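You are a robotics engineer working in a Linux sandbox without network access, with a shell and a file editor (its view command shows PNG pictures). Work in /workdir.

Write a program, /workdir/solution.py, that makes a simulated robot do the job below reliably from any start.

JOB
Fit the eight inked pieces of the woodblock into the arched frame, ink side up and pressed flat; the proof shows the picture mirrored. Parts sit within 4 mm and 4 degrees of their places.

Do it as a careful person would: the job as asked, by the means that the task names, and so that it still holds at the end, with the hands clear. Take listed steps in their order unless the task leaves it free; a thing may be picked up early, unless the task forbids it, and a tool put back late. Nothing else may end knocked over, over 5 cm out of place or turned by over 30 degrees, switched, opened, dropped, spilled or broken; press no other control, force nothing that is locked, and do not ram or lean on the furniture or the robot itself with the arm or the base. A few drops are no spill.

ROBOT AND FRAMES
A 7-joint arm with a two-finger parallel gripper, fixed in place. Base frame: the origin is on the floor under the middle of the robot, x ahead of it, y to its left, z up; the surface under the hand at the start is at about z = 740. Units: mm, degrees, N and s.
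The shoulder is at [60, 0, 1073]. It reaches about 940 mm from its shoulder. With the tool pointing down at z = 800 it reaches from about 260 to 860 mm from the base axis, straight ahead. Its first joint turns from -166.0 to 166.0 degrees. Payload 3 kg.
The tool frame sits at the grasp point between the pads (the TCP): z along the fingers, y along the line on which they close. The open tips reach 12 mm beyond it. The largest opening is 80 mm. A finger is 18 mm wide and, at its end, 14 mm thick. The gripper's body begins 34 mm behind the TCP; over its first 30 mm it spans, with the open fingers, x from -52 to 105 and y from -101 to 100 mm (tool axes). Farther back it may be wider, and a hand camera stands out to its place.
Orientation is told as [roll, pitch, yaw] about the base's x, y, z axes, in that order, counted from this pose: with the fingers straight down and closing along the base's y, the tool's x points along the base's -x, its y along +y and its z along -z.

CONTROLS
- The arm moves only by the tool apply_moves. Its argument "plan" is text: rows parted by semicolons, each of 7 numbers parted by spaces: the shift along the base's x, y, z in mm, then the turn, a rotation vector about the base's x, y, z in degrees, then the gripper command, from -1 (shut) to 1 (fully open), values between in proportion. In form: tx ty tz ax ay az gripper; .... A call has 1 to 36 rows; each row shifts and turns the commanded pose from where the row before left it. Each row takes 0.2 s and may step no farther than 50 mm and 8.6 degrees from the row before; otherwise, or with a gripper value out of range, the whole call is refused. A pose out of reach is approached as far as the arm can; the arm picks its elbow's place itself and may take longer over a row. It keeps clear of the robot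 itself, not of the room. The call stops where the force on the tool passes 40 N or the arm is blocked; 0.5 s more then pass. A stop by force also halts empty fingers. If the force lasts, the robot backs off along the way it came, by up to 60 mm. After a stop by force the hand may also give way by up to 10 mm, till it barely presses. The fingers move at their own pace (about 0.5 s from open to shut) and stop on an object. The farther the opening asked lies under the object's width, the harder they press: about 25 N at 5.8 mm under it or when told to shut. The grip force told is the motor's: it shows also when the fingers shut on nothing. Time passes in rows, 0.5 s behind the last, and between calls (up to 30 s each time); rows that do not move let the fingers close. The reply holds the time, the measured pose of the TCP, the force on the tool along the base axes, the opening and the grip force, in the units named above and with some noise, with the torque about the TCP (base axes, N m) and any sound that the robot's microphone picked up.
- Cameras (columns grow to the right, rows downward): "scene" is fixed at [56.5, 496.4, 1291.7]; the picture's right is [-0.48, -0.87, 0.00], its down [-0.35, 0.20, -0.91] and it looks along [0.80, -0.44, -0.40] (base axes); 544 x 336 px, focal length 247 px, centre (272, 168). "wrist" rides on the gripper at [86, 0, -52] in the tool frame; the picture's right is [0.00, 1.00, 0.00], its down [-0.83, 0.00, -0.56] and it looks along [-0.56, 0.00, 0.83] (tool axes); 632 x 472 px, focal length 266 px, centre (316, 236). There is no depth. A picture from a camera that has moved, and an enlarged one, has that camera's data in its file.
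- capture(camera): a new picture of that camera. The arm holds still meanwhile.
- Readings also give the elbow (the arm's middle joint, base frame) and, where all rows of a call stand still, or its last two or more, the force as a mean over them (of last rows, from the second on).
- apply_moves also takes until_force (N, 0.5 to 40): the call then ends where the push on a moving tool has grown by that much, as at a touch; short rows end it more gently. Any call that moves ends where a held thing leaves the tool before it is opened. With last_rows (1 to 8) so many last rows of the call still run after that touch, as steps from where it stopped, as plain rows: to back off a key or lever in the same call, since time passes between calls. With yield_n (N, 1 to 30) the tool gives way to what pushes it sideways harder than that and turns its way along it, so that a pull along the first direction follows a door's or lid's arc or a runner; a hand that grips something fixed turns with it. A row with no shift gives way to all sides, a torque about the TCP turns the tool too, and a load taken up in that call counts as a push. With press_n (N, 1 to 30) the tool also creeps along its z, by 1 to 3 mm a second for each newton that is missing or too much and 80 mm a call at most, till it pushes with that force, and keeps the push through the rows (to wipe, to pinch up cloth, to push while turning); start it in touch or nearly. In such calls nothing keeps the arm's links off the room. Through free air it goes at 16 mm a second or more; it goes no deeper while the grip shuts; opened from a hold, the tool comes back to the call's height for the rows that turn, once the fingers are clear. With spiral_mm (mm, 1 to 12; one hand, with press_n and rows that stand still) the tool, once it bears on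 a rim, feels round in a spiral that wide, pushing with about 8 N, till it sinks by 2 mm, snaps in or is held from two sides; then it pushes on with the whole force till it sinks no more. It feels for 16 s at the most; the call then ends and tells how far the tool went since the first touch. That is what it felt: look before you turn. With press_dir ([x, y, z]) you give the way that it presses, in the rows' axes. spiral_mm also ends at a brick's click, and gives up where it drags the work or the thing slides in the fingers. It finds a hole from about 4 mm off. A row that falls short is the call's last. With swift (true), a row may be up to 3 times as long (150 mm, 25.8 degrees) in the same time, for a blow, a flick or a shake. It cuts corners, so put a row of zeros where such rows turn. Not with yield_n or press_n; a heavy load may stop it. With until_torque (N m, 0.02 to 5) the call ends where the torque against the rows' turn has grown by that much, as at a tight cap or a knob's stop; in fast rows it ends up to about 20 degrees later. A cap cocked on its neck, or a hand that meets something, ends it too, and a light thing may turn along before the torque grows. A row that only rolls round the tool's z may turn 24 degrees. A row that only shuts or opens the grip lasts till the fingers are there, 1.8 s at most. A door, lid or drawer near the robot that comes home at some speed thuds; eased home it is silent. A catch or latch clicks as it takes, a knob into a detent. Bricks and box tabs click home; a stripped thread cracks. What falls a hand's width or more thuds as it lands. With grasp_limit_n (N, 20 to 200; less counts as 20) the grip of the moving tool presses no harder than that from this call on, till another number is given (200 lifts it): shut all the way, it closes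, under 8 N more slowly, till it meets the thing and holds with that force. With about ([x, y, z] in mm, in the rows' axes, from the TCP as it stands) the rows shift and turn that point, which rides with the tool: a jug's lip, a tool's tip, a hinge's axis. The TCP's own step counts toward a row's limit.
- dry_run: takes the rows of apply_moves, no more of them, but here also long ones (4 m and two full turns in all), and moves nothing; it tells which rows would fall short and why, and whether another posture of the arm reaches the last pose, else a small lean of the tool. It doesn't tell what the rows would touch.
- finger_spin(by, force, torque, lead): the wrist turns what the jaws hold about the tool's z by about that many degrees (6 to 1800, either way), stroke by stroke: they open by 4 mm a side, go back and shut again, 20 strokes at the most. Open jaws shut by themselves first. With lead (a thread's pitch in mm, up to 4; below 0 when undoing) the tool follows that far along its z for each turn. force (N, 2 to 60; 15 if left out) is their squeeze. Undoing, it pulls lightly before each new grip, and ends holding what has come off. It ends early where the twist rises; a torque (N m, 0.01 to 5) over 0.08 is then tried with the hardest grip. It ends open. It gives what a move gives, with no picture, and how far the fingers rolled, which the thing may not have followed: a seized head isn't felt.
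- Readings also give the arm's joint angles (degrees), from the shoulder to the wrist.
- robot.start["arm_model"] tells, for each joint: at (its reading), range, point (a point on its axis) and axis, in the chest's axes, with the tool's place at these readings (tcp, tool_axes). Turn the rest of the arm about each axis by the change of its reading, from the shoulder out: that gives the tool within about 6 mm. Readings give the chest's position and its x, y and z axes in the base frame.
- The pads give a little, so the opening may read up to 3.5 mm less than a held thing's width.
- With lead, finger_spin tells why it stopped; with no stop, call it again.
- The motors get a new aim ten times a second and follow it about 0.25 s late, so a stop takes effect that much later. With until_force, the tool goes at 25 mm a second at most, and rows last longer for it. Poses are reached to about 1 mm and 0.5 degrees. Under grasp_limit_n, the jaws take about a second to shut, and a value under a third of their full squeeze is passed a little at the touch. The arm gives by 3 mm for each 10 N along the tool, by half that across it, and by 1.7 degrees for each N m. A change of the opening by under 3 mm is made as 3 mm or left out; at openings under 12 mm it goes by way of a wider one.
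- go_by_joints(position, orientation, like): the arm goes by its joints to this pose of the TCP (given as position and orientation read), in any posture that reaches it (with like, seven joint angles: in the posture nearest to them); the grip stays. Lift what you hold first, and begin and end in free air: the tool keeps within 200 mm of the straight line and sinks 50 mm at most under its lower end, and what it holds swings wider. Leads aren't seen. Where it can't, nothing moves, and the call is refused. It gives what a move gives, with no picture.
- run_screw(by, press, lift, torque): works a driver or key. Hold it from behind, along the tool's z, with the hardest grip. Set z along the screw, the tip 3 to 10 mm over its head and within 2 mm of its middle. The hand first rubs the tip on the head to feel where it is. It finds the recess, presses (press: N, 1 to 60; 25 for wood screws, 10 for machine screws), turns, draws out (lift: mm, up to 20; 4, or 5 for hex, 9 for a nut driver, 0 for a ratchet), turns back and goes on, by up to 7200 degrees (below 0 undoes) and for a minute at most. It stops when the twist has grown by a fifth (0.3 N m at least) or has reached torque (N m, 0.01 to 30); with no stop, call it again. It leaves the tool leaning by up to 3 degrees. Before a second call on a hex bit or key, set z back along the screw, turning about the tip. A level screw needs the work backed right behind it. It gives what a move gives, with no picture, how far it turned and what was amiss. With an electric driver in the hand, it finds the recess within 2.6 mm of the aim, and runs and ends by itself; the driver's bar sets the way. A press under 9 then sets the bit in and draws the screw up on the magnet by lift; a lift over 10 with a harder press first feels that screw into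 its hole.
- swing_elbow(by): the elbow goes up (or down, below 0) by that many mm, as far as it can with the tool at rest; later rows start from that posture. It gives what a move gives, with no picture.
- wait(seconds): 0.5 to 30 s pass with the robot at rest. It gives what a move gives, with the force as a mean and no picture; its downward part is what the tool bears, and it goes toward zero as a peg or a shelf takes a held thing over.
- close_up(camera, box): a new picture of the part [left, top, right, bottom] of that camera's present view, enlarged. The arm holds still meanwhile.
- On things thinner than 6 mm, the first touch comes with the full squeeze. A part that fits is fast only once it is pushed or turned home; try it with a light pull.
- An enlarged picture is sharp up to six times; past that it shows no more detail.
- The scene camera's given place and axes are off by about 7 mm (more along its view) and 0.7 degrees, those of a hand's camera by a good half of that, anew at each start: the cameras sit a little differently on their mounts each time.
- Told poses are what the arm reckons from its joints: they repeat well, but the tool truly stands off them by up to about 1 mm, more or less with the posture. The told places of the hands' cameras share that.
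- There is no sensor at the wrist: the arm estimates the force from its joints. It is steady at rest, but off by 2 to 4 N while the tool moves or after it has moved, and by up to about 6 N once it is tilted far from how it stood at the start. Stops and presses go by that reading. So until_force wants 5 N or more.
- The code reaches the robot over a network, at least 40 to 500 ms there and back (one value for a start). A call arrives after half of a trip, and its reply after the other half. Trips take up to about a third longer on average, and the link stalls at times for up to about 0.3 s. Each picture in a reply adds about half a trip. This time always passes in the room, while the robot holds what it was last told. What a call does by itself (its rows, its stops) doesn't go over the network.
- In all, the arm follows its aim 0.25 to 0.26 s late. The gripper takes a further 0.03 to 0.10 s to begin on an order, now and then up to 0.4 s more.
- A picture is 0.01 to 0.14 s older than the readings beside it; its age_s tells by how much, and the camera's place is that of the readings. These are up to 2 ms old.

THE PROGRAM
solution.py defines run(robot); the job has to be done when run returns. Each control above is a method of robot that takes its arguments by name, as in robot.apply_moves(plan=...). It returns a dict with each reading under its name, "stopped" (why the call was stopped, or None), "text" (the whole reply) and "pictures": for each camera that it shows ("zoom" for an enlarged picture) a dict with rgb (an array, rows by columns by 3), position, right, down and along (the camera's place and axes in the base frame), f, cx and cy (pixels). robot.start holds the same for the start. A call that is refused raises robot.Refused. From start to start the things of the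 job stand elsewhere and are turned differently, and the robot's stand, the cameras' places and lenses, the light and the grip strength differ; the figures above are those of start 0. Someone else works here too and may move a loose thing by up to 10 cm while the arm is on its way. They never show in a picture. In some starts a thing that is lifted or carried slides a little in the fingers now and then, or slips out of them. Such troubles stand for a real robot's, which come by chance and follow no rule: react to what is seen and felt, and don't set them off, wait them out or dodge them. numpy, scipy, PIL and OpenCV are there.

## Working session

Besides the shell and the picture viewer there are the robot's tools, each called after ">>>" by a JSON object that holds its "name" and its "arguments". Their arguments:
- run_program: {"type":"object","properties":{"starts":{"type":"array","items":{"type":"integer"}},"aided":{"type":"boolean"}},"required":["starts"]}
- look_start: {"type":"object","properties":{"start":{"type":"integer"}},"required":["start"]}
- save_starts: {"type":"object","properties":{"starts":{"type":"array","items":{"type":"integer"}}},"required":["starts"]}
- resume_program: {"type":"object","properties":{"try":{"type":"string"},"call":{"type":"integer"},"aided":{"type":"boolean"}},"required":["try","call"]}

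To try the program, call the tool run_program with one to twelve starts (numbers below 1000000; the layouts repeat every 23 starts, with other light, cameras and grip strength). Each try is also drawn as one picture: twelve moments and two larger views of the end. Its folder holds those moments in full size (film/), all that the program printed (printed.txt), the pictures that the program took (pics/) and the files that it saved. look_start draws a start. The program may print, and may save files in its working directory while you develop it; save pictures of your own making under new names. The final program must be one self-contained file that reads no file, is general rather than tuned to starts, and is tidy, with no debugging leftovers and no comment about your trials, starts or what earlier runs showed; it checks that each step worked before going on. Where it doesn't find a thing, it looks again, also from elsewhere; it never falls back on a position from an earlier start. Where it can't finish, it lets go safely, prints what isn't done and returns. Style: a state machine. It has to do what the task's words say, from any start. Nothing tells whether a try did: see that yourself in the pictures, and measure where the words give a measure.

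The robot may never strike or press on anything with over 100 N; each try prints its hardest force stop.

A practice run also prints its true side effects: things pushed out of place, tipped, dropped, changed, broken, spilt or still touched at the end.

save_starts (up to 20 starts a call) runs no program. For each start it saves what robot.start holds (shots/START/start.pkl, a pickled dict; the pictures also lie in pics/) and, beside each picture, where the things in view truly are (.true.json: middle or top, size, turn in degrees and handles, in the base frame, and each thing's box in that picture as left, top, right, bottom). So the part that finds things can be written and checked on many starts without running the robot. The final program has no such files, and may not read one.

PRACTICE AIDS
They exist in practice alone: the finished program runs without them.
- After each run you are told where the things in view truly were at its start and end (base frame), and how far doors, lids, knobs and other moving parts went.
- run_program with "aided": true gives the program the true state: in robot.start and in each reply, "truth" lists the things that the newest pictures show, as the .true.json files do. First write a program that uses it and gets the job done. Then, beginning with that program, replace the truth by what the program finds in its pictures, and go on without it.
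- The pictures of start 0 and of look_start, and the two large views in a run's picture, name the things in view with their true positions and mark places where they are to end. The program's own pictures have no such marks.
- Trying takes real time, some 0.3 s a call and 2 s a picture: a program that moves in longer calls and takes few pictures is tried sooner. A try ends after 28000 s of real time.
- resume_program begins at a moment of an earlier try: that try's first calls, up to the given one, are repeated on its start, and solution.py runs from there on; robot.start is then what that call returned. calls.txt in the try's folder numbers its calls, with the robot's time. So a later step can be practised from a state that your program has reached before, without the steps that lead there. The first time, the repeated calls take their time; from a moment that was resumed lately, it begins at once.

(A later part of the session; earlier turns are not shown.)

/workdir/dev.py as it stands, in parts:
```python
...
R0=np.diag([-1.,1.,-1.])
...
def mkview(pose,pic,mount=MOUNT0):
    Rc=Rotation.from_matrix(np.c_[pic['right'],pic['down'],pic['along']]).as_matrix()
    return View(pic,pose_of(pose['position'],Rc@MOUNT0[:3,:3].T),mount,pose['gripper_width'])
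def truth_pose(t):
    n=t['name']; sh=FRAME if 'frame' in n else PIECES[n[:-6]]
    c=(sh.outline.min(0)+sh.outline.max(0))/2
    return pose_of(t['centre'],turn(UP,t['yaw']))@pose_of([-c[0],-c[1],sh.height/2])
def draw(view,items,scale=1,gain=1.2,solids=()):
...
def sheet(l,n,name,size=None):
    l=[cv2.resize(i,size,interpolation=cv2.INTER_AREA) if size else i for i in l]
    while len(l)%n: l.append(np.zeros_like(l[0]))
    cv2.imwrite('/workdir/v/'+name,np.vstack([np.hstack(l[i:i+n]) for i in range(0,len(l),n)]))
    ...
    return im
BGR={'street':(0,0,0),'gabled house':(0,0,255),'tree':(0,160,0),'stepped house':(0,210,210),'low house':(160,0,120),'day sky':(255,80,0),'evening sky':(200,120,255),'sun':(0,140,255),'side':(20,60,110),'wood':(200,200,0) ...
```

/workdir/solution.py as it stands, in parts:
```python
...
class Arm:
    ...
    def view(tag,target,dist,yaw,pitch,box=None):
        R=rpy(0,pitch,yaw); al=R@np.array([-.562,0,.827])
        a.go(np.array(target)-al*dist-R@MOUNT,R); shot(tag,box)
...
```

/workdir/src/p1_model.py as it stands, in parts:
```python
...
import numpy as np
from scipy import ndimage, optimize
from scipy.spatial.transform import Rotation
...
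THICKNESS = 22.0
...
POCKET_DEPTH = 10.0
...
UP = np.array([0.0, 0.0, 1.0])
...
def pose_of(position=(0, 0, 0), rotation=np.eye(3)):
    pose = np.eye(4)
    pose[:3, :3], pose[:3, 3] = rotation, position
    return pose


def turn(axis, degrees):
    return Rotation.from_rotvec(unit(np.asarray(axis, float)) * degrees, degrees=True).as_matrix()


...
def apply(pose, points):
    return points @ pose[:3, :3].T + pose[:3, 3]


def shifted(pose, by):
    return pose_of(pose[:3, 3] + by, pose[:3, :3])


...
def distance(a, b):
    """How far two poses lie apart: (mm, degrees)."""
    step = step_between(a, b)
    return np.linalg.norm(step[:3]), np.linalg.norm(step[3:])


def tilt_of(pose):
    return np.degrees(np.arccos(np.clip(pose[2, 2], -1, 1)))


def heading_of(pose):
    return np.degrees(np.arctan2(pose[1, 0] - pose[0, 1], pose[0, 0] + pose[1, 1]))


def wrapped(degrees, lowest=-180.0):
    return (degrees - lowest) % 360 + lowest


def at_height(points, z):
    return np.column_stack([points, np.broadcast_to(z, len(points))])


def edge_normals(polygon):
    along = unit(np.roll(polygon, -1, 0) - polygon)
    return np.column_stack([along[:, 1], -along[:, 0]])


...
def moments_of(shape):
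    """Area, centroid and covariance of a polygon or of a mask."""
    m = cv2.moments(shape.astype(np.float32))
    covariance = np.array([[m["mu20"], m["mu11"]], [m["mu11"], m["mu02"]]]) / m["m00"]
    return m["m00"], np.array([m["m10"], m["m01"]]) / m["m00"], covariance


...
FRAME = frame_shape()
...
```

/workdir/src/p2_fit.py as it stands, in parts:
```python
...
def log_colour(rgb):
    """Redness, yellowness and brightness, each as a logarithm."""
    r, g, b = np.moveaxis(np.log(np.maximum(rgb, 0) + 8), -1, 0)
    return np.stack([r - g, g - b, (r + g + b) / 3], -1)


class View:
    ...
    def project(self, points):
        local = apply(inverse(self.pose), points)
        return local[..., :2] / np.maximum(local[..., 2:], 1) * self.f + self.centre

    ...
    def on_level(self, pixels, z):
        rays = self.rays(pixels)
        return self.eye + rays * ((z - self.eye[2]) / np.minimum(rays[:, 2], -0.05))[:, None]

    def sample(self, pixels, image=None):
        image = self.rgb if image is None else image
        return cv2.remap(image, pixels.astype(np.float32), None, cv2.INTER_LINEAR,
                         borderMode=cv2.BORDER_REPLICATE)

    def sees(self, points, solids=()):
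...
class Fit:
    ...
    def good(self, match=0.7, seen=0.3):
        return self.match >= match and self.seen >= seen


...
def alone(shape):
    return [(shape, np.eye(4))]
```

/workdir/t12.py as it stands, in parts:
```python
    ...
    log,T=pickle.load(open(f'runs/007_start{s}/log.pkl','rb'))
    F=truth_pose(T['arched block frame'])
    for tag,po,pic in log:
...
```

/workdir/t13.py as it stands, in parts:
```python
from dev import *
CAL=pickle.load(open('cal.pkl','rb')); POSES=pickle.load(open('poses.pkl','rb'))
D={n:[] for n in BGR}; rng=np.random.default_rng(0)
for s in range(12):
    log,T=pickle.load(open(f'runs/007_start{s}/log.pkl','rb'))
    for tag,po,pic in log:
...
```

View /workdir/v/a.png

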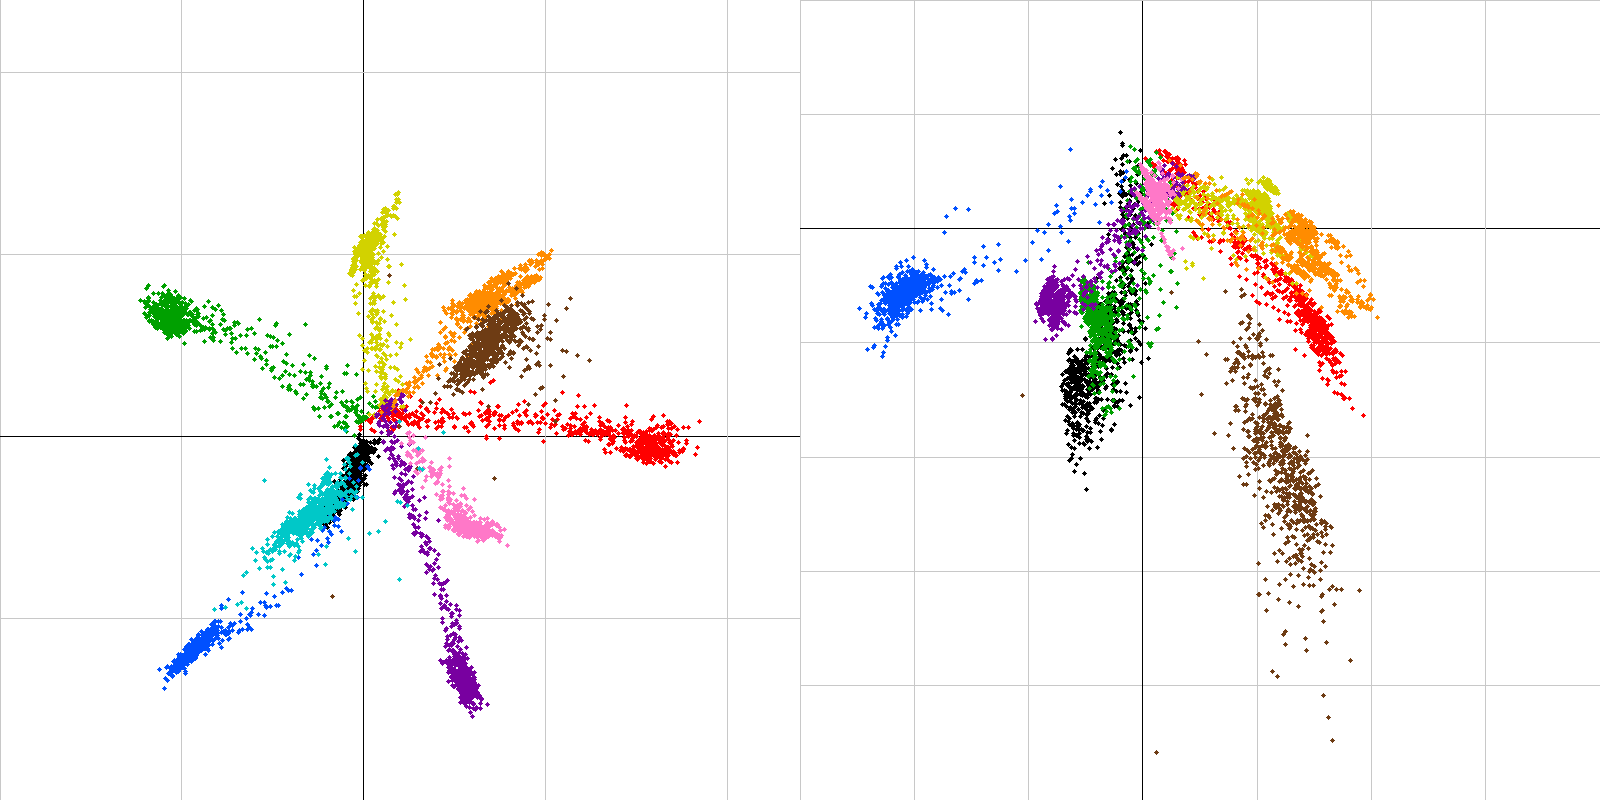

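```bash
cd /workdir; cat > src/p3_find.py <<'E'
# -------------------------------------------------------------- finding things

# Colours as log_colour gives them, less the colour of the bare table.
COLOURS = {
    "street": (-0.06, -0.17, -0.70), "gabled house": (0.78, -0.02, -0.40),
    "tree": (-0.53, 0.34, -0.40), "stepped house": (0.02, 0.50, 0.10),
    "low house": (0.28, -0.66, -0.30), "day sky": (-0.46, -0.59, -0.25),
    "evening sky": (0.30, -0.25, 0.15), "sun": (0.37, 0.42, -0.05),
    "frame": (0.35, 0.20, -0.95),
}
WALNUT = "frame"        # the pieces' sides and backs have the frame's colour


def table_colour(view):
    colours = log_colour(view.rgb[::4, ::4]).reshape(-1, 3)
    woody = ((colours > (-0.02, 0.03, 4.0)) & (colours < (0.32, 0.45, 9.0))).all(1)
    return np.median(colours[woody], 0) if woody.mean() > 0.05 else np.array([0.14, 0.2, 4.9])


def colour_shares(colours):
    """For each pixel, how likely it is to show each of the COLOURS."""
    spread = np.array([0.07, 0.07, 0.3], np.float32)
    scaled = (colours / spread).astype(np.float32)
    likeness = {}
    for name, colour in COLOURS.items():
        axis = np.array(colour, np.float32) / spread
        strength = np.clip(scaled @ axis / (axis @ axis), 0.65, 1.25)
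        likeness[name] = np.exp(-0.5 * ((scaled - strength[..., None] * axis) ** 2).sum(-1))
    # The street is as grey as a shadow; its light dashes tell it from one.
    light = colours[..., 2].astype(np.float32)
    ground = cv2.morphologyEx(light, cv2.MORPH_OPEN, np.ones((4, 4)))
    dashes = cv2.medianBlur(cv2.blur(light - ground, (3, 3)), 5)
    grey = np.exp(-0.5 * (((colours[..., :2] - (-0.02, -0.1)) / 0.09) ** 2).sum(-1))
    likeness["street"] = 5 * grey * np.clip(dashes / 0.06 - 0.7, 0, 1) * np.clip(-4 * ground, 0, 1)
    table = np.exp(-0.5 * ((scaled * (1, 1, 0.5)) ** 2).sum(-1))
    total = sum(likeness.values()) + table + 0.01
    return {name: (value / total).astype(np.float32) for name, value in likeness.items()}


class Chart:
    """A view redrawn as a square map of a level round a centre, sorted by colours."""

    STEP = 1.5

    def __init__(self, view, centre, half):
        self.view, self.centre = view, np.asarray(centre, float)
        self.middle = int(half / self.STEP)
        ticks = np.arange(-self.middle, self.middle + 1) * self.STEP
        grid = np.dstack(np.meshgrid(ticks, ticks, 0.0)) + self.centre
        blur = max(0.3, 0.35 * self.STEP * view.f / np.linalg.norm(self.centre - view.eye))
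        rgb = view.sample(view.project(grid), cv2.GaussianBlur(view.rgb, (0, 0), blur))
        coarse = grid[::4, ::4]
        seen = view.sees(coarse.reshape(-1, 3)).reshape(coarse.shape[:2])
        self.seen = np.kron(seen, np.ones((4, 4), np.float32))[:len(ticks), :len(ticks)]
        self.shares = colour_shares(log_colour(rgb) - table_colour(view))

    def place_of(self, column, row):
        return self.centre + np.array([column - self.middle, row - self.middle, 0]) * self.STEP

    def patches(self, colour, area):
        """The middles of the patches of a colour that have about that area, the best first."""
        mask = (self.shares[colour] * self.seen > 0.5).astype(np.uint8)
        mask = cv2.morphologyEx(mask, cv2.MORPH_CLOSE, np.ones((3, 3)))
        mask = cv2.morphologyEx(mask, cv2.MORPH_OPEN, np.ones((4, 4)))
        _, _, stats, middles = cv2.connectedComponentsWithStats(mask)
        ratios = stats[1:, cv2.CC_STAT_AREA] * self.STEP ** 2 / area
        return [self.place_of(*middles[i + 1]) for i in np.argsort(abs(np.log(ratios)))
                if 0.15 < ratios[i] < 2.2]

    def sketch(self, shape, pose, reach):
        """Masks of the ink and of the bare wood that the shape would show in this pose."""
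        eye = self.view.eye

        def drawn(polygon, z):
            rays = apply(pose, at_height(polygon, z)) - eye
            points = (eye + rays * (self.centre[2] - eye[2]) / rays[:, 2:] - self.centre)[:, :2]
            return np.round(points / self.STEP + reach).astype(np.int32)

        top, bottom = drawn(shape.outline, 0), drawn(shape.outline, -shape.height)
        mask = np.zeros((2 * reach + 1,) * 2, np.uint8)
        for wall in np.stack([top, np.roll(top, 1, 0), np.roll(bottom, 1, 0), bottom], 1):
            cv2.fillConvexPoly(mask, wall, 1)
        cv2.fillPoly(mask, [bottom], 1)
        if shape.hole is not None:
            cv2.fillPoly(mask, [top], 1)
            cv2.fillPoly(mask, [drawn(shape.hole, -POCKET_DEPTH / 2)], 0)
        elif pose[:3, 2] @ (eye - pose[:3, 3]) > 0:
            cv2.fillPoly(mask, [top], 2)
        return (mask == 2).astype(np.float32), (mask == 1).astype(np.float32)

    def guesses(self, name, stances):
        """The poses, from these stances at any heading, that best cover the thing's colours."""
        shape = SHAPES[name]
        reach = min(int((shape.radius + shape.height) / self.STEP), self.middle)
        ink = (3 * self.shares[name] - 1) * self.seen
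        wood = (2 * self.shares[WALNUT] - 1) * self.seen
        found = []
        for stance in stances:
            for heading in np.linspace(0, 360, int(shape.radius * 0.8), endpoint=False):
                pose = pose_of(self.centre, turn(UP, heading)) @ stance
                scores = sum(cv2.matchTemplate(image, mask, cv2.TM_CCORR) for image, mask
                             in zip((ink, wood), self.sketch(shape, pose, reach)))
                _, score, _, (column, row) = cv2.minMaxLoc(scores)
                shift = self.place_of(column + reach, row + reach) - self.centre
                found.append((score, shifted(pose, shift)))
        found.sort(key=lambda guess: -guess[0])
        best = []
        for score, pose in found:
            if score < max(0.75 * found[0][0], 60) or len(best) == 5:
                break
            if all(distance(pose, other)[1] > 20 for other in best):
                best.append(pose)
        return best


def stances_of(shape):
    """Groups of the ways in which a piece can lie, from the likeliest on, about a chart's centre."""
    leaning = [pose_of(rotation=turn((np.cos(a), np.sin(a), 0), 22))
               for a in np.radians(np.arange(0, 360, 60))]
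    fallen = [pose_of([0, 0, -THICKNESS], turn((1, 0, 0), 180))]
    hull = shape.outline[spatial.ConvexHull(shape.outline).vertices]
    for a, b, normal in zip(hull, np.roll(hull, -1, 0), edge_normals(hull)):
        if a @ (b - a) < 0 < b @ (b - a):
            rotation = np.array([np.cross(UP, [*normal, 0]), UP * -1, [*-normal, 0]])
            fallen.append(pose_of([0, 0, a @ normal - THICKNESS], rotation))
    return [[np.eye(4)], leaning, fallen]


def recognise(name, view, near, spread, solids=()):
    """Finds the thing within spread mm of a place in a view; gives its Fit, or None."""
    shape = SHAPES[name]
    chart = Chart(view, near, shape.radius + shape.height + spread)
    best = Fit(np.eye(4))
    for stances in [[np.eye(4)]] if shape is FRAME else stances_of(shape):
        for pose in chart.guesses(name, stances):
            found = fit(alone(shape), pose, [view], (15, 15, 15, 10, 10, 10), 4, solids)
            if 0.4 < found.match < 0.9:
                again = fit(alone(shape), found.pose, [view], (15, 15, 15, 10, 10, 10), 2, solids)
                found = max(found, again, key=lambda f: f.match)
            if found.seen > 0.6 and found.match > best.match:
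                best = found
        if best.match > 0.85:
            break
    return best if best.good() else None


E
sed -i 's/^from scipy import ndimage, optimize$/from scipy import ndimage, optimize, spatial/' src/p1_model.py
echo 'SHAPES = {"frame": FRAME, **PIECES}' >> src/p1_model.py; tail -5 src/p1_model.py
cat > t14.py <<'E'
from dev import *
CAL=pickle.load(open('cal.pkl','rb')); POSES=pickle.load(open('poses.pkl','rb'))
ims=[]
for s in range(12):
    log,T=pickle.load(open(f'runs/007_start{s}/log.pkl','rb'))
    hits={n:[] for n in SHAPES}; false={n:0 for n in SHAPES}
    for tag,po,pic in log[:4]:
        v=mkview(po,pic,CAL[s]); t0=time.time()
        c=v.on_level(np.array([[316,200.]]),768)[0]
        ch=Chart(v,c,420)
        for n,sh in SHAPES.items():
            area=moments_of(sh.outline)[0]-(moments_of(sh.hole)[0]*.85 if n=='frame' else 0)
            P=truth_pose(T['arched block frame' if n=='frame' else n+' piece'])
            for i,p in enumerate(ch.patches(n,area)):
                if np.hypot(p[0]-60,p[1])>930 or np.hypot(p[0]-60,p[1])<280: continue
                d=np.linalg.norm((p-P[:3,3])[:2])
                if d<(60 if n in('street','frame') else 25): hits[n].append((i,round(d)))
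                else: false[n]+=1
        if s in(2,5,11) and len(ims)<12:
            im=np.full(ch.seen.shape+(3,),255.,'f4')
            for n in SHAPES: im+=ch.shares[n][...,None]*(np.array(BGR.get(n,BGR['side']))-255)
            ims.append(cv2.resize((im*(.7+.3*ch.seen[...,None])).astype('u1'),(470,470),interpolation=cv2.INTER_AREA))
    print(s,' '.join('%s %d/%d'%(n[:4],len(hits[n]),false[n]) for n in SHAPES),round(time.time()-t0,2))
sheet(ims,4,'a.png')
E
python t14.py
```

```text
FRAME_MIDDLE = np.array([0.0, 71.0])
FRAME = frame_shape()
PIECES = {name: piece_shape(lines) for name, lines in OUTLINES.items()}

SHAPES = {"frame": FRAME, **PIECES}
0 fram 2/1 stre 3/13 gabl 2/0 tree 2/0 step 2/0 low  3/0 day  2/0 even 3/0 sun 1/0 0.16
1 fram 2/1 stre 2/19 gabl 3/0 tree 2/0 step 1/2 low  3/0 day  2/1 even 2/0 sun 1/1 0.15
2 fram 1/7 stre 5/19 gabl 3/2 tree 1/0 step 2/2 low  3/0 day  2/0 even 2/0 sun 0/0 0.18
3 fram 3/3 stre 3/12 gabl 3/0 tree 2/0 step 2/2 low  2/0 day  2/0 even 2/0 sun 2/0 0.15
4 fram 2/2 stre 2/17 gabl 2/0 tree 2/0 step 1/1 low  2/0 day  2/1 even 2/0 sun 1/1 0.14
5 fram 2/3 stre 0/22 gabl 3/0 tree 2/0 step 2/0 low  3/0 day  2/0 even 2/0 sun 1/0 0.16
6 fram 1/4 stre 3/12 gabl 3/0 tree 2/0 step 2/2 low  2/0 day  2/1 even 3/0 sun 2/0 0.15
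7 fram 2/1 stre 3/24 gabl 3/0 tree 2/0 step 2/3 low  3/0 day  2/0 even 2/0 sun 2/0 0.15
8 fram 2/4 stre 3/14 gabl 3/0 tree 2/0 step 2/3 low  3/0 day  2/1 even 2/0 sun 2/0 0.16
9 fram 2/2 stre 3/17 gabl 2/0 tree 2/0 step 2/4 low  3/0 day  2/0 even 2/0 sun 1/1 0.15
10 fram 2/3 stre 3/12 gabl 3/0 tree 2/0 step 2/4 low  2/0 day  2/0 even 3/0 sun 2/0 0.15
11 fram 2/6 stre 3/13 gabl 3/0 tree 2/0 step 2/3 low  2/0 day  2/0 even 3/0 sun 2/0 0.17
```

View /workdir/v/a.png

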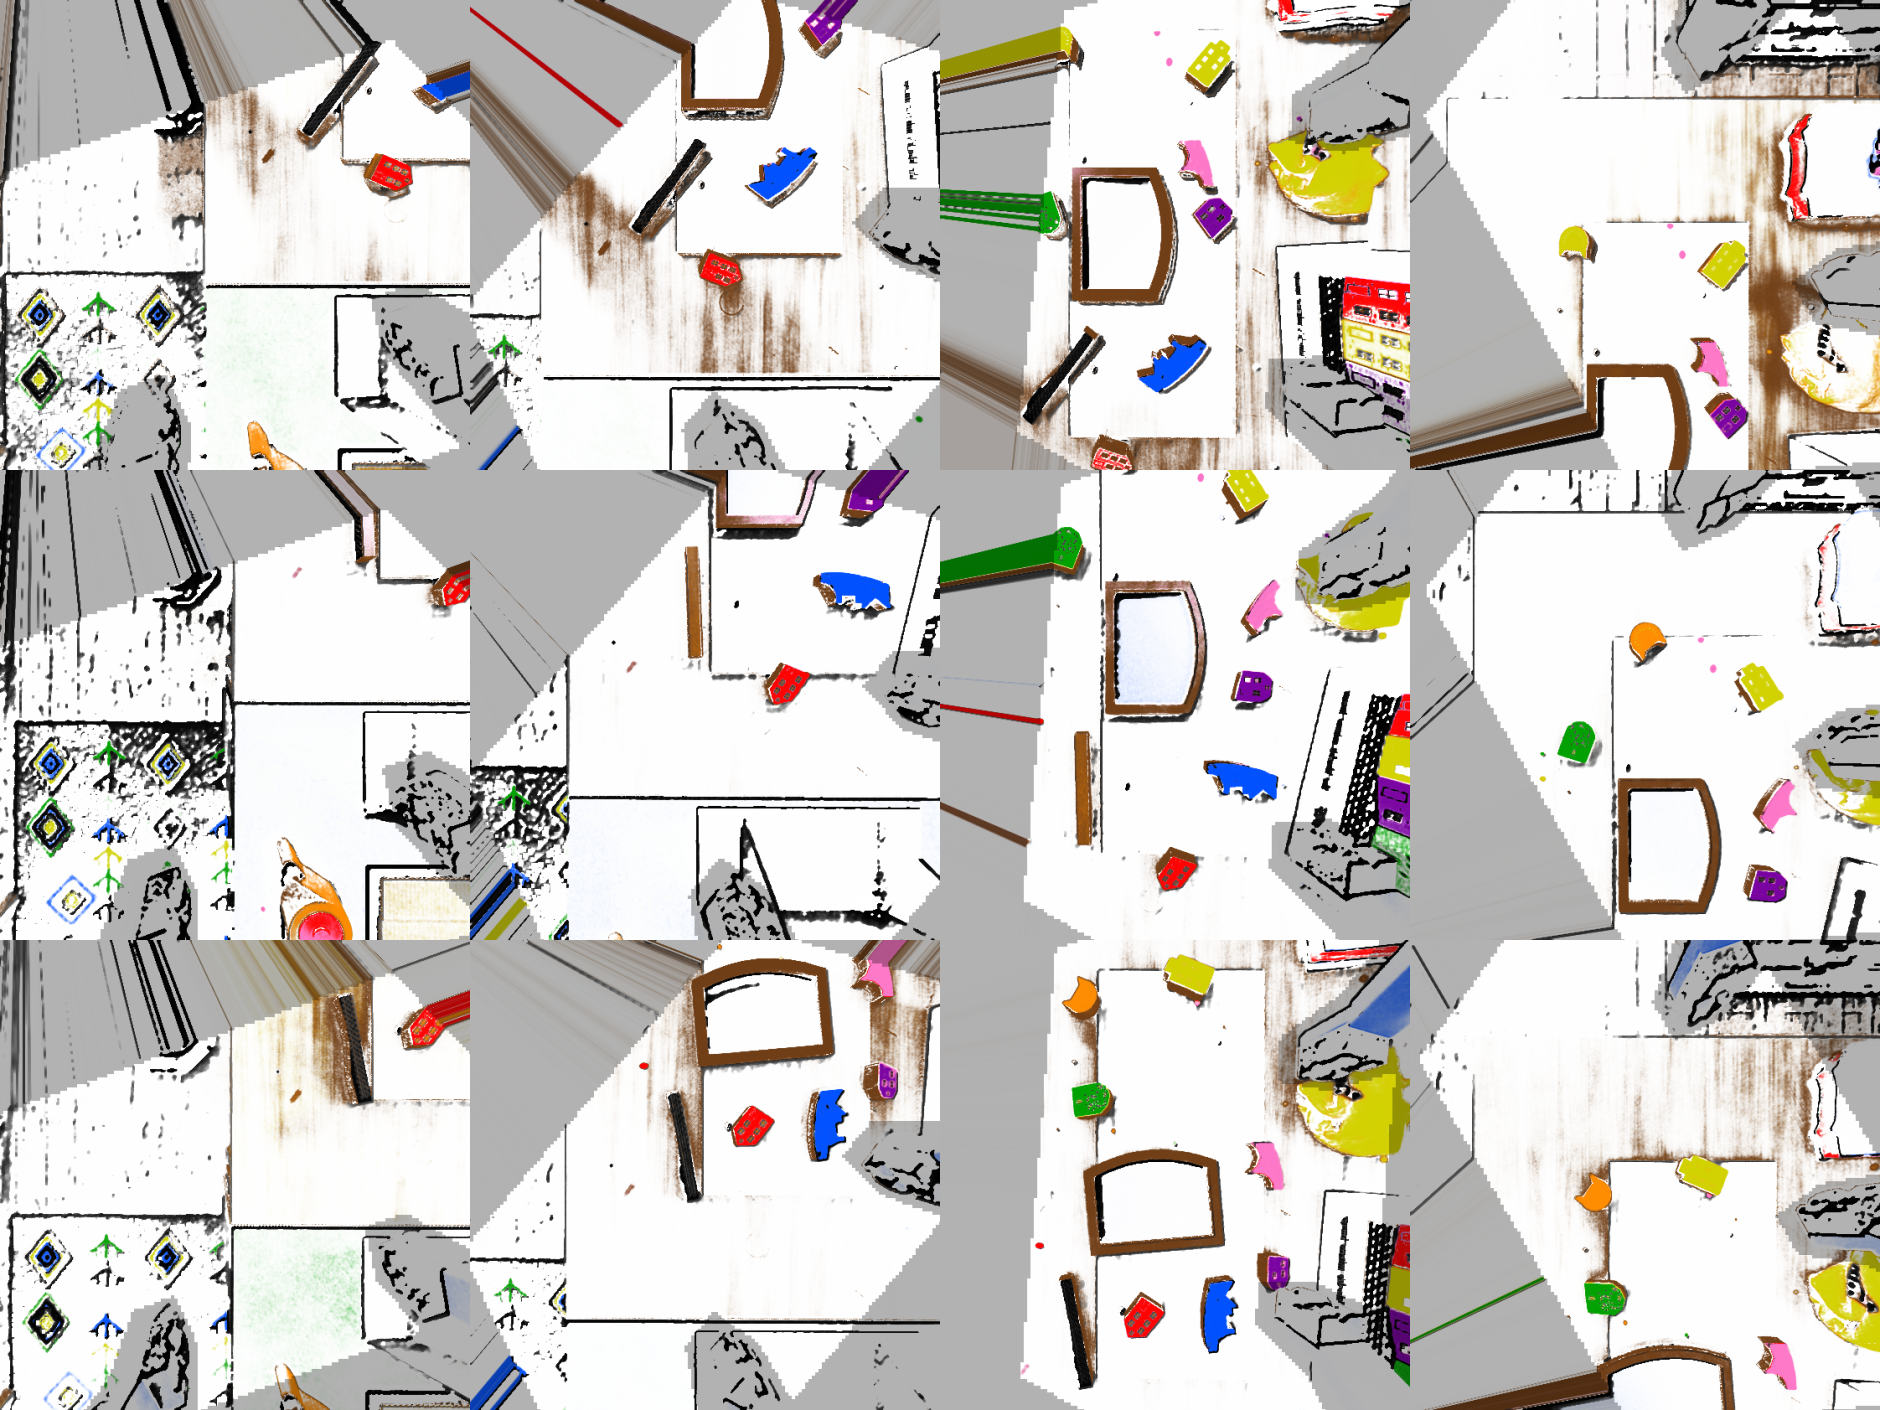

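```bash
cd /workdir; cat > t15.py <<'E'
from dev import *
CAL=pickle.load(open('cal.pkl','rb')); POSES=pickle.load(open('poses.pkl','rb'))
for s in range(12):
    log,T=pickle.load(open(f'runs/007_start{s}/log.pkl','rb'))
    for tag,po,pic in log[:4]:
        v=mkview(po,pic,CAL[s]); w=table_colour(v)
        for n in('sun','stepped house'):
            P=POSES[s,n][0]; pts=apply(P,at_height(np.mgrid[-8:9:4,-4:13:4].reshape(2,-1).T,0))
            if v.sees(pts).all():
                c=np.median(v.sample(v.project(pts)[None])[0],0)
                if c[0]>225: print(s,n[:3],c.round(),log_colour(c)-w,w, v.rgb.max((0,1)))
E
python t15.py
```

```text
0 sun [243. 176.  98.] [0.21 0.36 0.05] [0.1  0.2  5.09] [250. 228. 220.]
0 ste [236. 213. 124.] [-0.    0.32  0.17] [0.1  0.2  5.09] [250. 228. 220.]
0 sun [246. 176.  98.] [0.21 0.34 0.09] [0.11 0.22 5.05] [255. 238. 225.]
0 ste [239. 217. 127.] [-0.02  0.29  0.23] [0.11 0.22 5.05] [255. 238. 225.]
2 ste [254. 227. 124.] [-0.05  0.37  0.23] [0.16 0.21 5.08] [255. 255. 255.]
2 sun [254. 208. 123.] [0.07 0.35 0.1 ] [0.13 0.15 5.18] [255. 255. 255.]
2 ste [254. 223. 125.] [-0.    0.4   0.12] [0.13 0.15 5.18] [255. 255. 255.]
4 sun [227. 143.  75.] [0.27 0.39 0.01] [0.18 0.22 4.96] [242. 221. 213.]
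4 ste [229. 195. 108.] [-0.02  0.34  0.22] [0.18 0.22 4.96] [242. 221. 213.]
5 ste [241. 218. 130.] [-0.02  0.36  0.25] [0.12 0.13 5.04] [255. 255. 255.]
5 sun [248. 168.  96.] [ 0.27  0.41 -0.03] [0.11 0.11 5.15] [255. 255. 255.]
5 ste [248. 225. 138.] [-0.01  0.35  0.18] [0.11 0.11 5.15] [255. 255. 255.]
7 sun [228. 154.  82.] [0.26 0.39 0.01] [0.12 0.2  5.01] [255. 255. 255.]
```

```bash
cd /workdir; python - <<'E'
p=open('src/p3_find.py').read()
p=p.replace('''def colour_shares(colours):
    """For each pixel, how likely it is to show each of the COLOURS."""
''','''def colour_shares(rgb, table):
    """For each pixel, how likely it is to show each of the COLOURS."""
    colours = log_colour(rgb) - table
''')
p=p.replace('''    table = np.exp(-0.5 * ((scaled * (1, 1, 0.5)) ** 2).sum(-1))
    total = sum(likeness.values()) + table + 0.01
    return {name: (value / total).astype(np.float32) for name, value in likeness.items()}
''','''    total = sum(likeness.values()) + np.exp(-0.5 * ((scaled * (1, 1, 0.5)) ** 2).sum(-1)) + 0.01
    # Where the red channel is burnt out, orange looks yellow.
    likeness["sun"] += likeness["stepped house"] * (rgb[..., 0] > 247)
    return {name: (value / total).astype(np.float32) for name, value in likeness.items()}
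''')
p=p.replace("colour_shares(log_colour(rgb) - table_colour(view))","colour_shares(rgb, table_colour(view))")
old=p[p.index('    def patches'):p.index('    def sketch')]
new='''    def patches(self, colour, shape):
        """The middles of the patches of a colour that are about as big as the shape, best first."""
        mask = (self.shares[colour] * self.seen > 0.5).astype(np.uint8)
        mask = cv2.morphologyEx(mask, cv2.MORPH_CLOSE, np.ones((3, 3)))
        labels, _ = ndimage.label(ndimage.binary_opening(mask, np.ones((5, 5))))
        wanted = np.linalg.eigvalsh(moments_of(shape.outline)[2])
        found = []
        for label, box in enumerate(ndimage.find_objects(labels), 1):
            _, middle, spread = moments_of(labels[box] == label)
            ratios = np.sqrt(np.linalg.eigvalsh(spread) / wanted) * self.STEP
            if 0.3 < ratios.min() and ratios.max() < 1.7 and 0.2 < ratios.prod() < 1.9:
                place = self.place_of(*middle + (box[1].start, box[0].start))
                found.append((abs(np.log(ratios)).sum(), place))
        return [place for _, place in sorted(found, key=lambda patch: patch[0])]

'''
p=p.replace(old,new)
p=p.replace('''            cv2.fillPoly(mask, [drawn(shape.hole, -POCKET_DEPTH / 2)], 0)
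''','''            cv2.fillPoly(mask, [drawn(shape.hole, -POCKET_DEPTH / 2)], 3)
''')
p=p.replace('''        return (mask == 2).astype(np.float32), (mask == 1).astype(np.float32)
''','''        return np.float32([0, 0, 1, 0])[mask], np.float32([0, 1, 0, -0.3])[mask]
''')
p=p.replace('''zip((ink, wood), self.sketch(shape, pose, reach)))''','''zip((ink, wood), self.sketch(shape, pose, reach)) if mask.any())''')
open('src/p3_find.py','w').write(p)
E
cat > t14.py <<'E'
from dev import *
CAL=pickle.load(open('cal.pkl','rb')); POSES=pickle.load(open('poses.pkl','rb'))
ims=[]
for s in range(12):
    log,T=pickle.load(open(f'runs/007_start{s}/log.pkl','rb'))
    hits={n:[] for n in PIECES}; false={n:0 for n in PIECES}; fr=[]
    for tag,po,pic in log[:4]:
        v=mkview(po,pic,CAL[s]); t0=time.time()
        c=v.on_level(np.array([[316,200.]]),768)[0]
        ch=Chart(v,c,420)
        for n,sh in PIECES.items():
            P=truth_pose(T[n+' piece'])
            for i,p in enumerate(ch.patches(n,sh)):
                if np.hypot(p[0]-60,p[1])>930 or np.hypot(p[0]-60,p[1])<280: continue
                d=np.linalg.norm((p-P[:3,3])[:2])
                if d<(60 if n in('street','frame') else 25): hits[n].append((i,round(d)))
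                else: false[n]+=1
        v=mkview(po,pic); F=truth_pose(T['arched block frame'])
        g=Chart(v,c,420).guesses('frame',[np.eye(4)])
        r=recognise('frame',v,g[0][:3,3],20) if g else None
        fr.append('-' if r is None else '%.2f,%.0f,%.0f'%(r.match,*distance(r.pose,F)))
    print(s,' '.join('%s %d/%d'%(n[:4],len(hits[n]),false[n]) for n in PIECES),round(time.time()-t0,2),fr)
E
python t14.py
cat > t16.py <<'E'
from dev import *
CAL=pickle.load(open('cal.pkl','rb'))
ims=[]
for s in range(12):
    log,T=pickle.load(open(f'runs/007_start{s}/log.pkl','rb'))
    out=[]; t0=time.time()
    for tag,po,pic in log:
        if not tag.endswith('piece'): continue
        v=mkview(po,pic,CAL[s]); n=tag[:-6]; sh=PIECES[n]
        P=truth_pose(T[tag]); 
        r=recognise(n,v,np.r_[P[:2,3]+(8,-6),768],25)
        if r is None: out.append(n[:3]+' NONE'); ims.append(draw(v,[])); continue
        out.append('%s %.2f z%.0f t%.0f d%.0f,%.0f'%(tag[:3],r.match,r.pose[2,3],tilt_of(r.pose),np.linalg.norm(r.pose[:2,3]-P[:2,3]),wrapped(heading_of(r.pose)-heading_of(P))))
        if r.match<.85 or tilt_of(r.pose)>22: ims.append(draw(v,[(sh,r.pose)]))
    print(s,'|'.join(out),round(time.time()-t0,1))
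print(len(ims)); sheet(ims[:12],4,'a.png',(474,354))
E
python t16.py
```

```text
0 stre 3/3 gabl 2/0 tree 2/0 step 2/0 low  3/0 day  2/0 even 3/0 sun 1/0 1.35 ['0.92,3,1', '0.97,3,1', '-', '-']
1 stre 2/5 gabl 2/0 tree 2/0 step 1/2 low  3/0 day  2/1 even 2/0 sun 1/1 1.26 ['-', '-', '0.98,7,1', '0.97,7,1']
2 stre 5/7 gabl 2/1 tree 1/0 step 2/2 low  3/0 day  2/0 even 2/0 sun 2/2 1.28 ['-', '-', '0.88,2,1', '-']
3 stre 3/5 gabl 3/0 tree 2/0 step 2/2 low  2/0 day  2/0 even 2/0 sun 2/0 1.33 ['-', '-', '0.95,11,1', '-']
4 stre 2/7 gabl 2/0 tree 2/0 step 1/1 low  2/0 day  2/0 even 2/0 sun 1/1 1.25 ['0.99,7,0', '0.98,6,1', '-', '-']
5 stre 0/11 gabl 3/0 tree 2/0 step 2/0 low  3/0 day  2/0 even 2/0 sun 1/1 1.22 ['-', '-', '0.98,5,0', '0.96,3,1']
6 stre 3/3 gabl 3/0 tree 2/0 step 2/1 low  2/0 day  2/0 even 3/0 sun 2/0 1.28 ['-', '0.93,5,1', '-', '-']
7 stre 3/9 gabl 3/0 tree 2/0 step 2/3 low  3/0 day  2/0 even 2/0 sun 2/0 1.31 ['0.99,8,1', '0.90,7,1', '-', '-']
8 stre 3/6 gabl 3/0 tree 2/0 step 2/3 low  3/0 day  2/1 even 2/0 sun 2/0 1.31 ['-', '0.94,8,0', '-', '-']
9 stre 3/6 gabl 2/0 tree 2/0 step 2/4 low  3/0 day  2/0 even 2/0 sun 1/0 1.3 ['-', '-', '0.98,5,1', '-']
10 stre 3/3 gabl 3/0 tree 2/0 step 2/3 low  2/0 day  2/0 even 3/0 sun 2/0 1.25 ['-', '0.98,1,0', '-', '-']
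11 stre 3/3 gabl 3/0 tree 2/0 step 2/3 low  1/0 day  2/0 even 3/0 sun 2/0 1.22 ['-', '-', '0.95,8,0', '-']
0 tre 0.92 z770 t20 d5,1|ste 0.95 z774 t1 d2,0|sun 0.98 z775 t0 d1,0|eve 0.95 z775 t0 d1,0|low 0.96 z774 t0 d1,-1|day 0.96 z774 t0 d1,0|gab 0.97 z774 t0 d1,0|str 0.86 z774 t1 d1,-0 1.5
1 sun 0.97 z770 t15 d3,1|ste 0.94 z771 t11 d3,0|tre 0.90 z763 t0 d1,0|eve 0.95 z775 t0 d0,0|low 0.98 z774 t0 d0,0|day 0.97 z775 t0 d1,-0|str 0.93 z772 t7 d2,-0|gab 0.95 z772 t19 d4,-2 1.7
2 sun 0.98 z770 t20 d4,-1|ste 0.97 z774 t0 d1,-0|eve 0.95 z774 t0 d0,-0|low 0.94 z774 t0 d1,0|tre 0.91 z762 t0 d1,-0|day 0.97 z774 t0 d1,-0|str 0.87 z771 t8 d2,-0|gab 0.98 z768 t13 d3,-1 2.0
3 sun 0.95 z763 t0 d1,-0|tre 0.94 z768 t12 d3,-0|ste 0.95 z774 t0 d1,-0|eve 0.97 z774 t0 d1,0|low 0.92 z774 t0 d1,0|day 0.93 z774 t0 d1,-0|gab 0.96 z774 t0 d1,-0|str 0.82 z769 t7 d1,-0 4.2
4 sun 0.93 z771 t24 d5,1|tre 0.97 z762 t0 d0,-1|ste 0.94 z769 t13 d2,-0|eve 0.97 z775 t0 d0,-0|low 0.95 z774 t0 d0,-0|day 0.97 z774 t0 d1,0|gab 0.97 z774 t0 d1,-0|str 0.91 z769 t5 d1,-0 2.1
5 sun 1.00 z775 t0 d1,0|tre 1.00 z762 t0 d1,1|ste 0.97 z775 t0 d1,0|eve 0.97 z775 t0 d2,0|low 0.99 z775 t0 d1,1|day 0.95 z775 t0 d1,0|str 0.91 z756 t90 d13,-1|gab 0.94 z770 t13 d2,1 3.9
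6 sun 0.95 z774 t0 d1,0|ste 0.89 z774 t0 d0,0|tre 0.97 z770 t18 d4,-1|eve 0.96 z774 t0 d0,-0|low 0.92 z774 t0 d0,-0|day 0.93 z774 t0 d1,-0|gab 0.98 z774 t0 d1,-0|str 0.93 z773 t1 d1,-0 1.5
7 sun 0.97 z776 t0 d1,0|tre 0.99 z763 t0 d1,0|ste 0.96 z776 t0 d1,-0|low 0.94 z776 t0 d1,0|eve 0.96 z776 t0 d1,-0|day 0.97 z776 t0 d1,0|gab 1.00 z776 t0 d1,-0|str 0.86 z764 t0 d1,0 1.6
8 ste 0.90 z774 t0 d1,0|sun 0.96 z774 t0 d1,0|tre 0.99 z774 t0 d1,0|eve 0.93 z774 t0 d1,1|low 0.96 z774 t0 d1,-0|day 0.91 z774 t0 d1,0|str 0.88 z769 t12 d3,0|gab 0.98 z774 t0 d0,-0 1.7
9 sun 0.96 z764 t0 d0,0|tre 0.96 z775 t0 d0,1|ste 0.93 z775 t0 d1,0|eve 0.95 z775 t1 d1,0|low 0.96 z775 t0 d1,0|day 0.94 z775 t0 d1,0|gab 0.96 z775 t1 d1,-0|str 0.88 z763 t1 d0,1 1.6
10 sun 0.94 z763 t0 d1,0|ste 0.92 z775 t0 d1,-0|tre 0.98 z762 t1 d1,-0|eve 0.91 z775 t0 d2,0|low 0.97 z774 t0 d2,0|day 0.97 z774 t1 d1,-0|str 0.98 z773 t1 d1,0|gab 0.97 z770 t19 d3,-0 2.1
11 sun 0.96 z771 t12 d3,1|ste 0.97 z776 t0 d1,-0|tre 0.95 z773 t19 d4,-1|eve 0.98 z775 t0 d0,-0|low 0.94 z771 t21 d4,-0|day 0.96 z776 t0 d1,0|gab 0.99 z776 t0 d1,0|str 0.96 z763 t1 d1,-0 1.6
3
```

View /workdir/v/a.png

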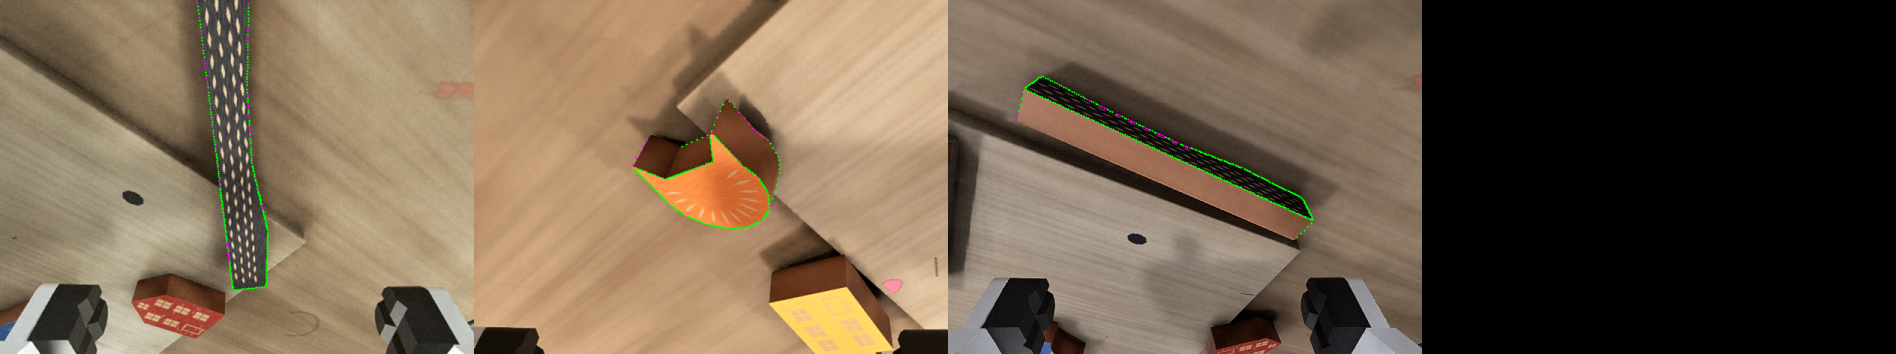

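```bash
cd /workdir; cat > t17.py <<'E'
from dev import *
import json
for s in (0,1,11):
    log,T=pickle.load(open(f'runs/007_start{s}/log.pkl','rb'))
    for tag,po,pic in log[::2]:
        p=po['position']; az=np.degrees(np.arctan2(p[1],p[0]-60)); R=mkview(po,pic).tool[:3,:3]
        yaw=heading_of(pose_of(rotation=R@R0)); j=po['joint angles']
        print(s,tag[:6],np.round(j).astype(int),'rel',round(wrapped(yaw-az,-120)),'j7+rel',round(wrapped(j[6]+yaw-az)),'r',round(np.hypot(p[0]-60,p[1])),po['stopped'])
st=pickle.load(open('shots/0/start.pkl','rb')); print([ (j['range']) for j in st['arm_model']['joints']] if isinstance(st['arm_model'],dict) and 'joints' in st['arm_model'] else st['arm_model'])
print(st['text'][:1500])
E
python t17.py; cat show_truth.py
```

```text
0 survey [ 19  18 -55  98  13  84  -9] rel 0 j7+rel -9 r 574 None
0 survey [ 63  12 -25  98   5  83  -3] rel 0 j7+rel -3 r 573 None
0 frame [ 41  14 -42 130  16  39  68] rel -79 j7+rel -11 r 532 None
0 frame [  6  13 -15 129   5  39 -98] rel 94 j7+rel -4 r 542 None
0 tree p [  7  15 -40 135  18  35 -12] rel 0 j7+rel -13 r 513 None
0 sun pi [ -9  52 -27  79  30  42 -16] rel 0 j7+rel -16 r 778 None
0 low ho [ 34  22 -22 122  13  39  -9] rel 0 j7+rel -9 r 574 None
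0 gabled [ 41  22 -18 121  11  39  -7] rel 0 j7+rel -7 r 580 None
1 survey [47 12 26 98 -5 83  4] rel 0 j7+rel 4 r 574 None
1 survey [10 11 -5 98  1 83 -1] rel 0 j7+rel -1 r 573 None
1 frame [ 13  15 -18 125   7  40  75] rel -79 j7+rel -4 r 557 None
1 frame [-21  16   6 123  -3  40 -93] rel 95 j7+rel 2 r 568 None
1 sun pi [-28  36 -20  97  15  50  -9] rel 0 j7+rel -9 r 676 None
1 tree p [-15   9 -20 140   6  32  -4] rel 0 j7+rel -4 r 487 None
1 low ho [  8  18   0 125   0  37   0] rel 0 j7+rel 0 r 563 None
1 street [ 16   2   3 149   0  29   0] rel 0 j7+rel 0 r 441 None
11 survey [52 12 20 98 -4 84  2] rel 0 j7+rel 3 r 574 None
11 survey [ 14  11 -10  98   2  83  -1] rel 0 j7+rel -1 r 574 None
11 frame [ 25  15 -11 125   4  41  77] rel -79 j7+rel -3 r 561 None
11 frame [ -6  17  11 122  -5  41 -91] rel 94 j7+rel 3 r 571 None
11 sun pi [-13   9 -18 140   6  32  -4] rel 0 j7+rel -4 r 485 None
11 tree p [  0   1 -10 150   0  28   0] rel 0 j7+rel 0 r 435 None
11 low ho [15 46  1 81 -1 42  1] rel 0 j7+rel 1 r 766 None
11 gabled [ 23  23   7 117  -4  40   3] rel 0 j7+rel 3 r 596 None
{'at': [11.48, -29.72, -55.43, 138.69, -27.48, 62.19, -26.44], 'range': [[-164.0, 164.0], [-99.0, 99.0], [-164.0, 164.0], [6.0, 174.0], [-164.0, 164.0], [-33.0, 179.0], [-209.0, 119.0]], 'point': [[60.0, 0.0, 0.0], [60.0, 0.0, 0.0], [-93.5, -31.2, 274.4], [-40.2, -89.7, 297.6], [277.6, -290.2, 183.2], [277.6, -290.2, 183.2], [356.3, -329.4, 76.2]], 'axis': [[0.0, 0.0, 1.0], [-0.1991, 0.98, 0.0], [-0.4859, -0.0987, 0.8684], [0.5879, 0.6984, 0.4083], [0.7919, -0.3938, -0.4666], [0.4453, 0.8954, 0.0001], [-0.0001, 0.0002, -1.0]], 'slides': [False, False, False, False, False, False, False], 'tcp': [356.3, -329.3, -23.8], 'tool_axes': [[-1.0, 0.0, 0.0001], [0.0, 1.0, 0.0002], [-0.0001, 0.0002, -1.0]]}
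time_s: 0.0
position: [356.1, -329.3, 1049.1]
orientation: [0.0, 0.0, 0.0]
contact_force: [0.0, 0.0, 0.0]
ft_torque: [0.0, 0.0, 0.0]
gripper_width: 80.0
grasp_force: 0.2
joint angles: [11.5, -29.7, -55.4, 138.7, -27.5, 62.2, -26.4]
elbow: [-40.0, -90.0, 1371.1]
chest position: [-0.0, -0.1, 1073.0]
chest axes: [[1.0, 0.0, 0.0], [0.0, 1.0, 0.0], [0.0, 0.0, 1.0]]
import json,sys,pickle,glob
for s in sys.argv[1:]:
    d={}
    for c in ('scene','wrist'):
        for t in json.load(open(f'shots/{s}/pics/000_{c}.true.json'))['things']: d[t['name']]=t
    st=pickle.load(open(f'shots/{s}/start.pkl','rb'))
    print('==',s,st['position'],st['orientation'],st['pictures']['scene']['position'],st['pictures']['scene']['f'],st['pictures']['wrist']['f'],st['pictures']['wrist']['rgb'].shape, st['chest position'])
    for n,t in d.items():
        print('  ',n.ljust(22),t['centre'],t['size'],t['yaw'],t['tilt'],t['foot_top_z'],{k:v for k,v in t.items() if k not in('name','centre','size','yaw','tilt','foot_top_z','box')})
```

```bash
cd /workdir; cat > t18.py <<'E'
from dev import *
import json
ALL={}
for s in range(23):
    d={}
    for c in ('scene','wrist'):
        for t in json.load(open(f'shots/{s}/pics/000_{c}.true.json'))['things']: d[t['name']]=t
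    ALL[s]=d
    st=pickle.load(open(f'shots/{s}/start.pkl','rb'))
    out=[]
    for n,t in d.items():
        if n.endswith('piece'):
            c=t['centre']; r=np.hypot(c[0]-60,c[1]); az=np.degrees(np.arctan2(c[1],c[0]-60))
            if r>770 or r<380: out.append('%s r%.0f az%.0f yaw%.0f t%d z%d'%(n[:5],r,az,wrapped(t['yaw']-az),t['tilt'],t['foot_top_z'][0]))
    f=d.get('arched block frame'); pr=d.get('woodcut proof')
    print(s,sum(n.endswith('piece') for n in d),np.round(st['position']).astype(int),'F',f and (f['centre'][:2],f['yaw']),'P',pr and (pr['centre'][:2],pr['yaw']),out)
pickle.dump(ALL,open('all.pkl','wb'))
E
python t18.py
```

```text
0 8 [ 356 -329 1049] F ([599.0, -46.0], 8.0) P None ['sun p r832 az-29 yaw-24 t0 z752']
1 8 [ 412  131 1018] F ([618.0, -100.0], -90.0) P None []
2 8 [ 394  222 1049] F ([568.0, 50.0], -90.0) P None ['tree  r365 az2 yaw-20 t0 z740']
3 8 [ 485  190 1018] F ([621.0, 55.0], -90.0) P None ['day s r776 az23 yaw126 t0 z752']
4 8 [ 352 -341  998] F ([587.0, -101.0], 73.0) P None ['stepp r801 az-39 yaw-62 t13 z739']
5 8 [ 409  141 1048] F ([627.0, -48.0], -90.0) P None ['stepp r797 az-25 yaw173 t0 z752', 'eveni r770 az-9 yaw149 t0 z752']
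6 8 [ 412 -168 1065] F ([560.0, 105.0], -91.0) P None []
7 8 [ 475  -97 1005] F ([628.0, -175.0], -90.0) P None ['stepp r775 az-15 yaw-109 t0 z752', 'sun p r792 az-22 yaw72 t0 z752']
8 8 [ 454   23 1076] F ([568.0, 100.0], -90.0) P None []
9 8 [ 388  132 1067] F ([562.0, -28.0], -91.0) P None []
10 8 [ 422 -239 1093] F ([619.0, 36.0], -90.0) P None []
11 8 [ 405  212 1007] F ([622.0, 96.0], 175.0) P None ['low h r812 az16 yaw-15 t21 z740']
12 8 [ 485    7 1037] F ([568.0, 50.0], -90.0) P None ['tree  r370 az-7 yaw102 t0 z740']
13 8 [ 316 -368 1074] F ([568.0, -100.0], -90.0) P None ['stepp r789 az-25 yaw-115 t0 z752']
14 8 [ 394 -133 1079] F ([618.0, 0.0], -90.0) P None []
15 8 [ 390 -313 1081] F ([622.0, 14.0], -90.0) P None []
16 8 [ 440  270 1055] F ([510.0, 434.0], -45.0) P None ['stepp r853 az25 yaw-101 t0 z752', 'low h r800 az53 yaw76 t0 z752', 'day s r784 az63 yaw64 t0 z752', 'eveni r828 az43 yaw-5 t0 z752']
17 8 [ 485  127 1022] F ([627.0, 144.0], -89.0) P None ['gable r796 az42 yaw-125 t22 z739', 'day s r830 az28 yaw141 t0 z752', 'eveni r772 az13 yaw-126 t0 z752']
18 8 [ 428  228 1094] F ([618.0, -100.0], -90.0) P None ['stepp r865 az-32 yaw47 t0 z752']
19 8 [467 131 997] F ([622.0, -83.0], -5.0) P None ['stepp r826 az-28 yaw-162 t0 z752', 'eveni r796 az-15 yaw145 t0 z752']
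20 8 [ 459 -165 1056] F ([568.0, 200.0], -90.0) P None ['day s r780 az33 yaw-159 t0 z752']
21 8 [ 282  373 1021] F ([503.0, 448.0], -46.0) P None ['gable r805 az72 yaw-103 t0 z752', 'low h r793 az51 yaw-125 t0 z752', 'day s r773 az63 yaw179 t0 z752', 'eveni r821 az38 yaw-81 t0 z752']
22 8 [ 394  282 1007] F ([575.0, 66.0], -89.0) P None ['tree  r348 az5 yaw26 t0 z740']
```

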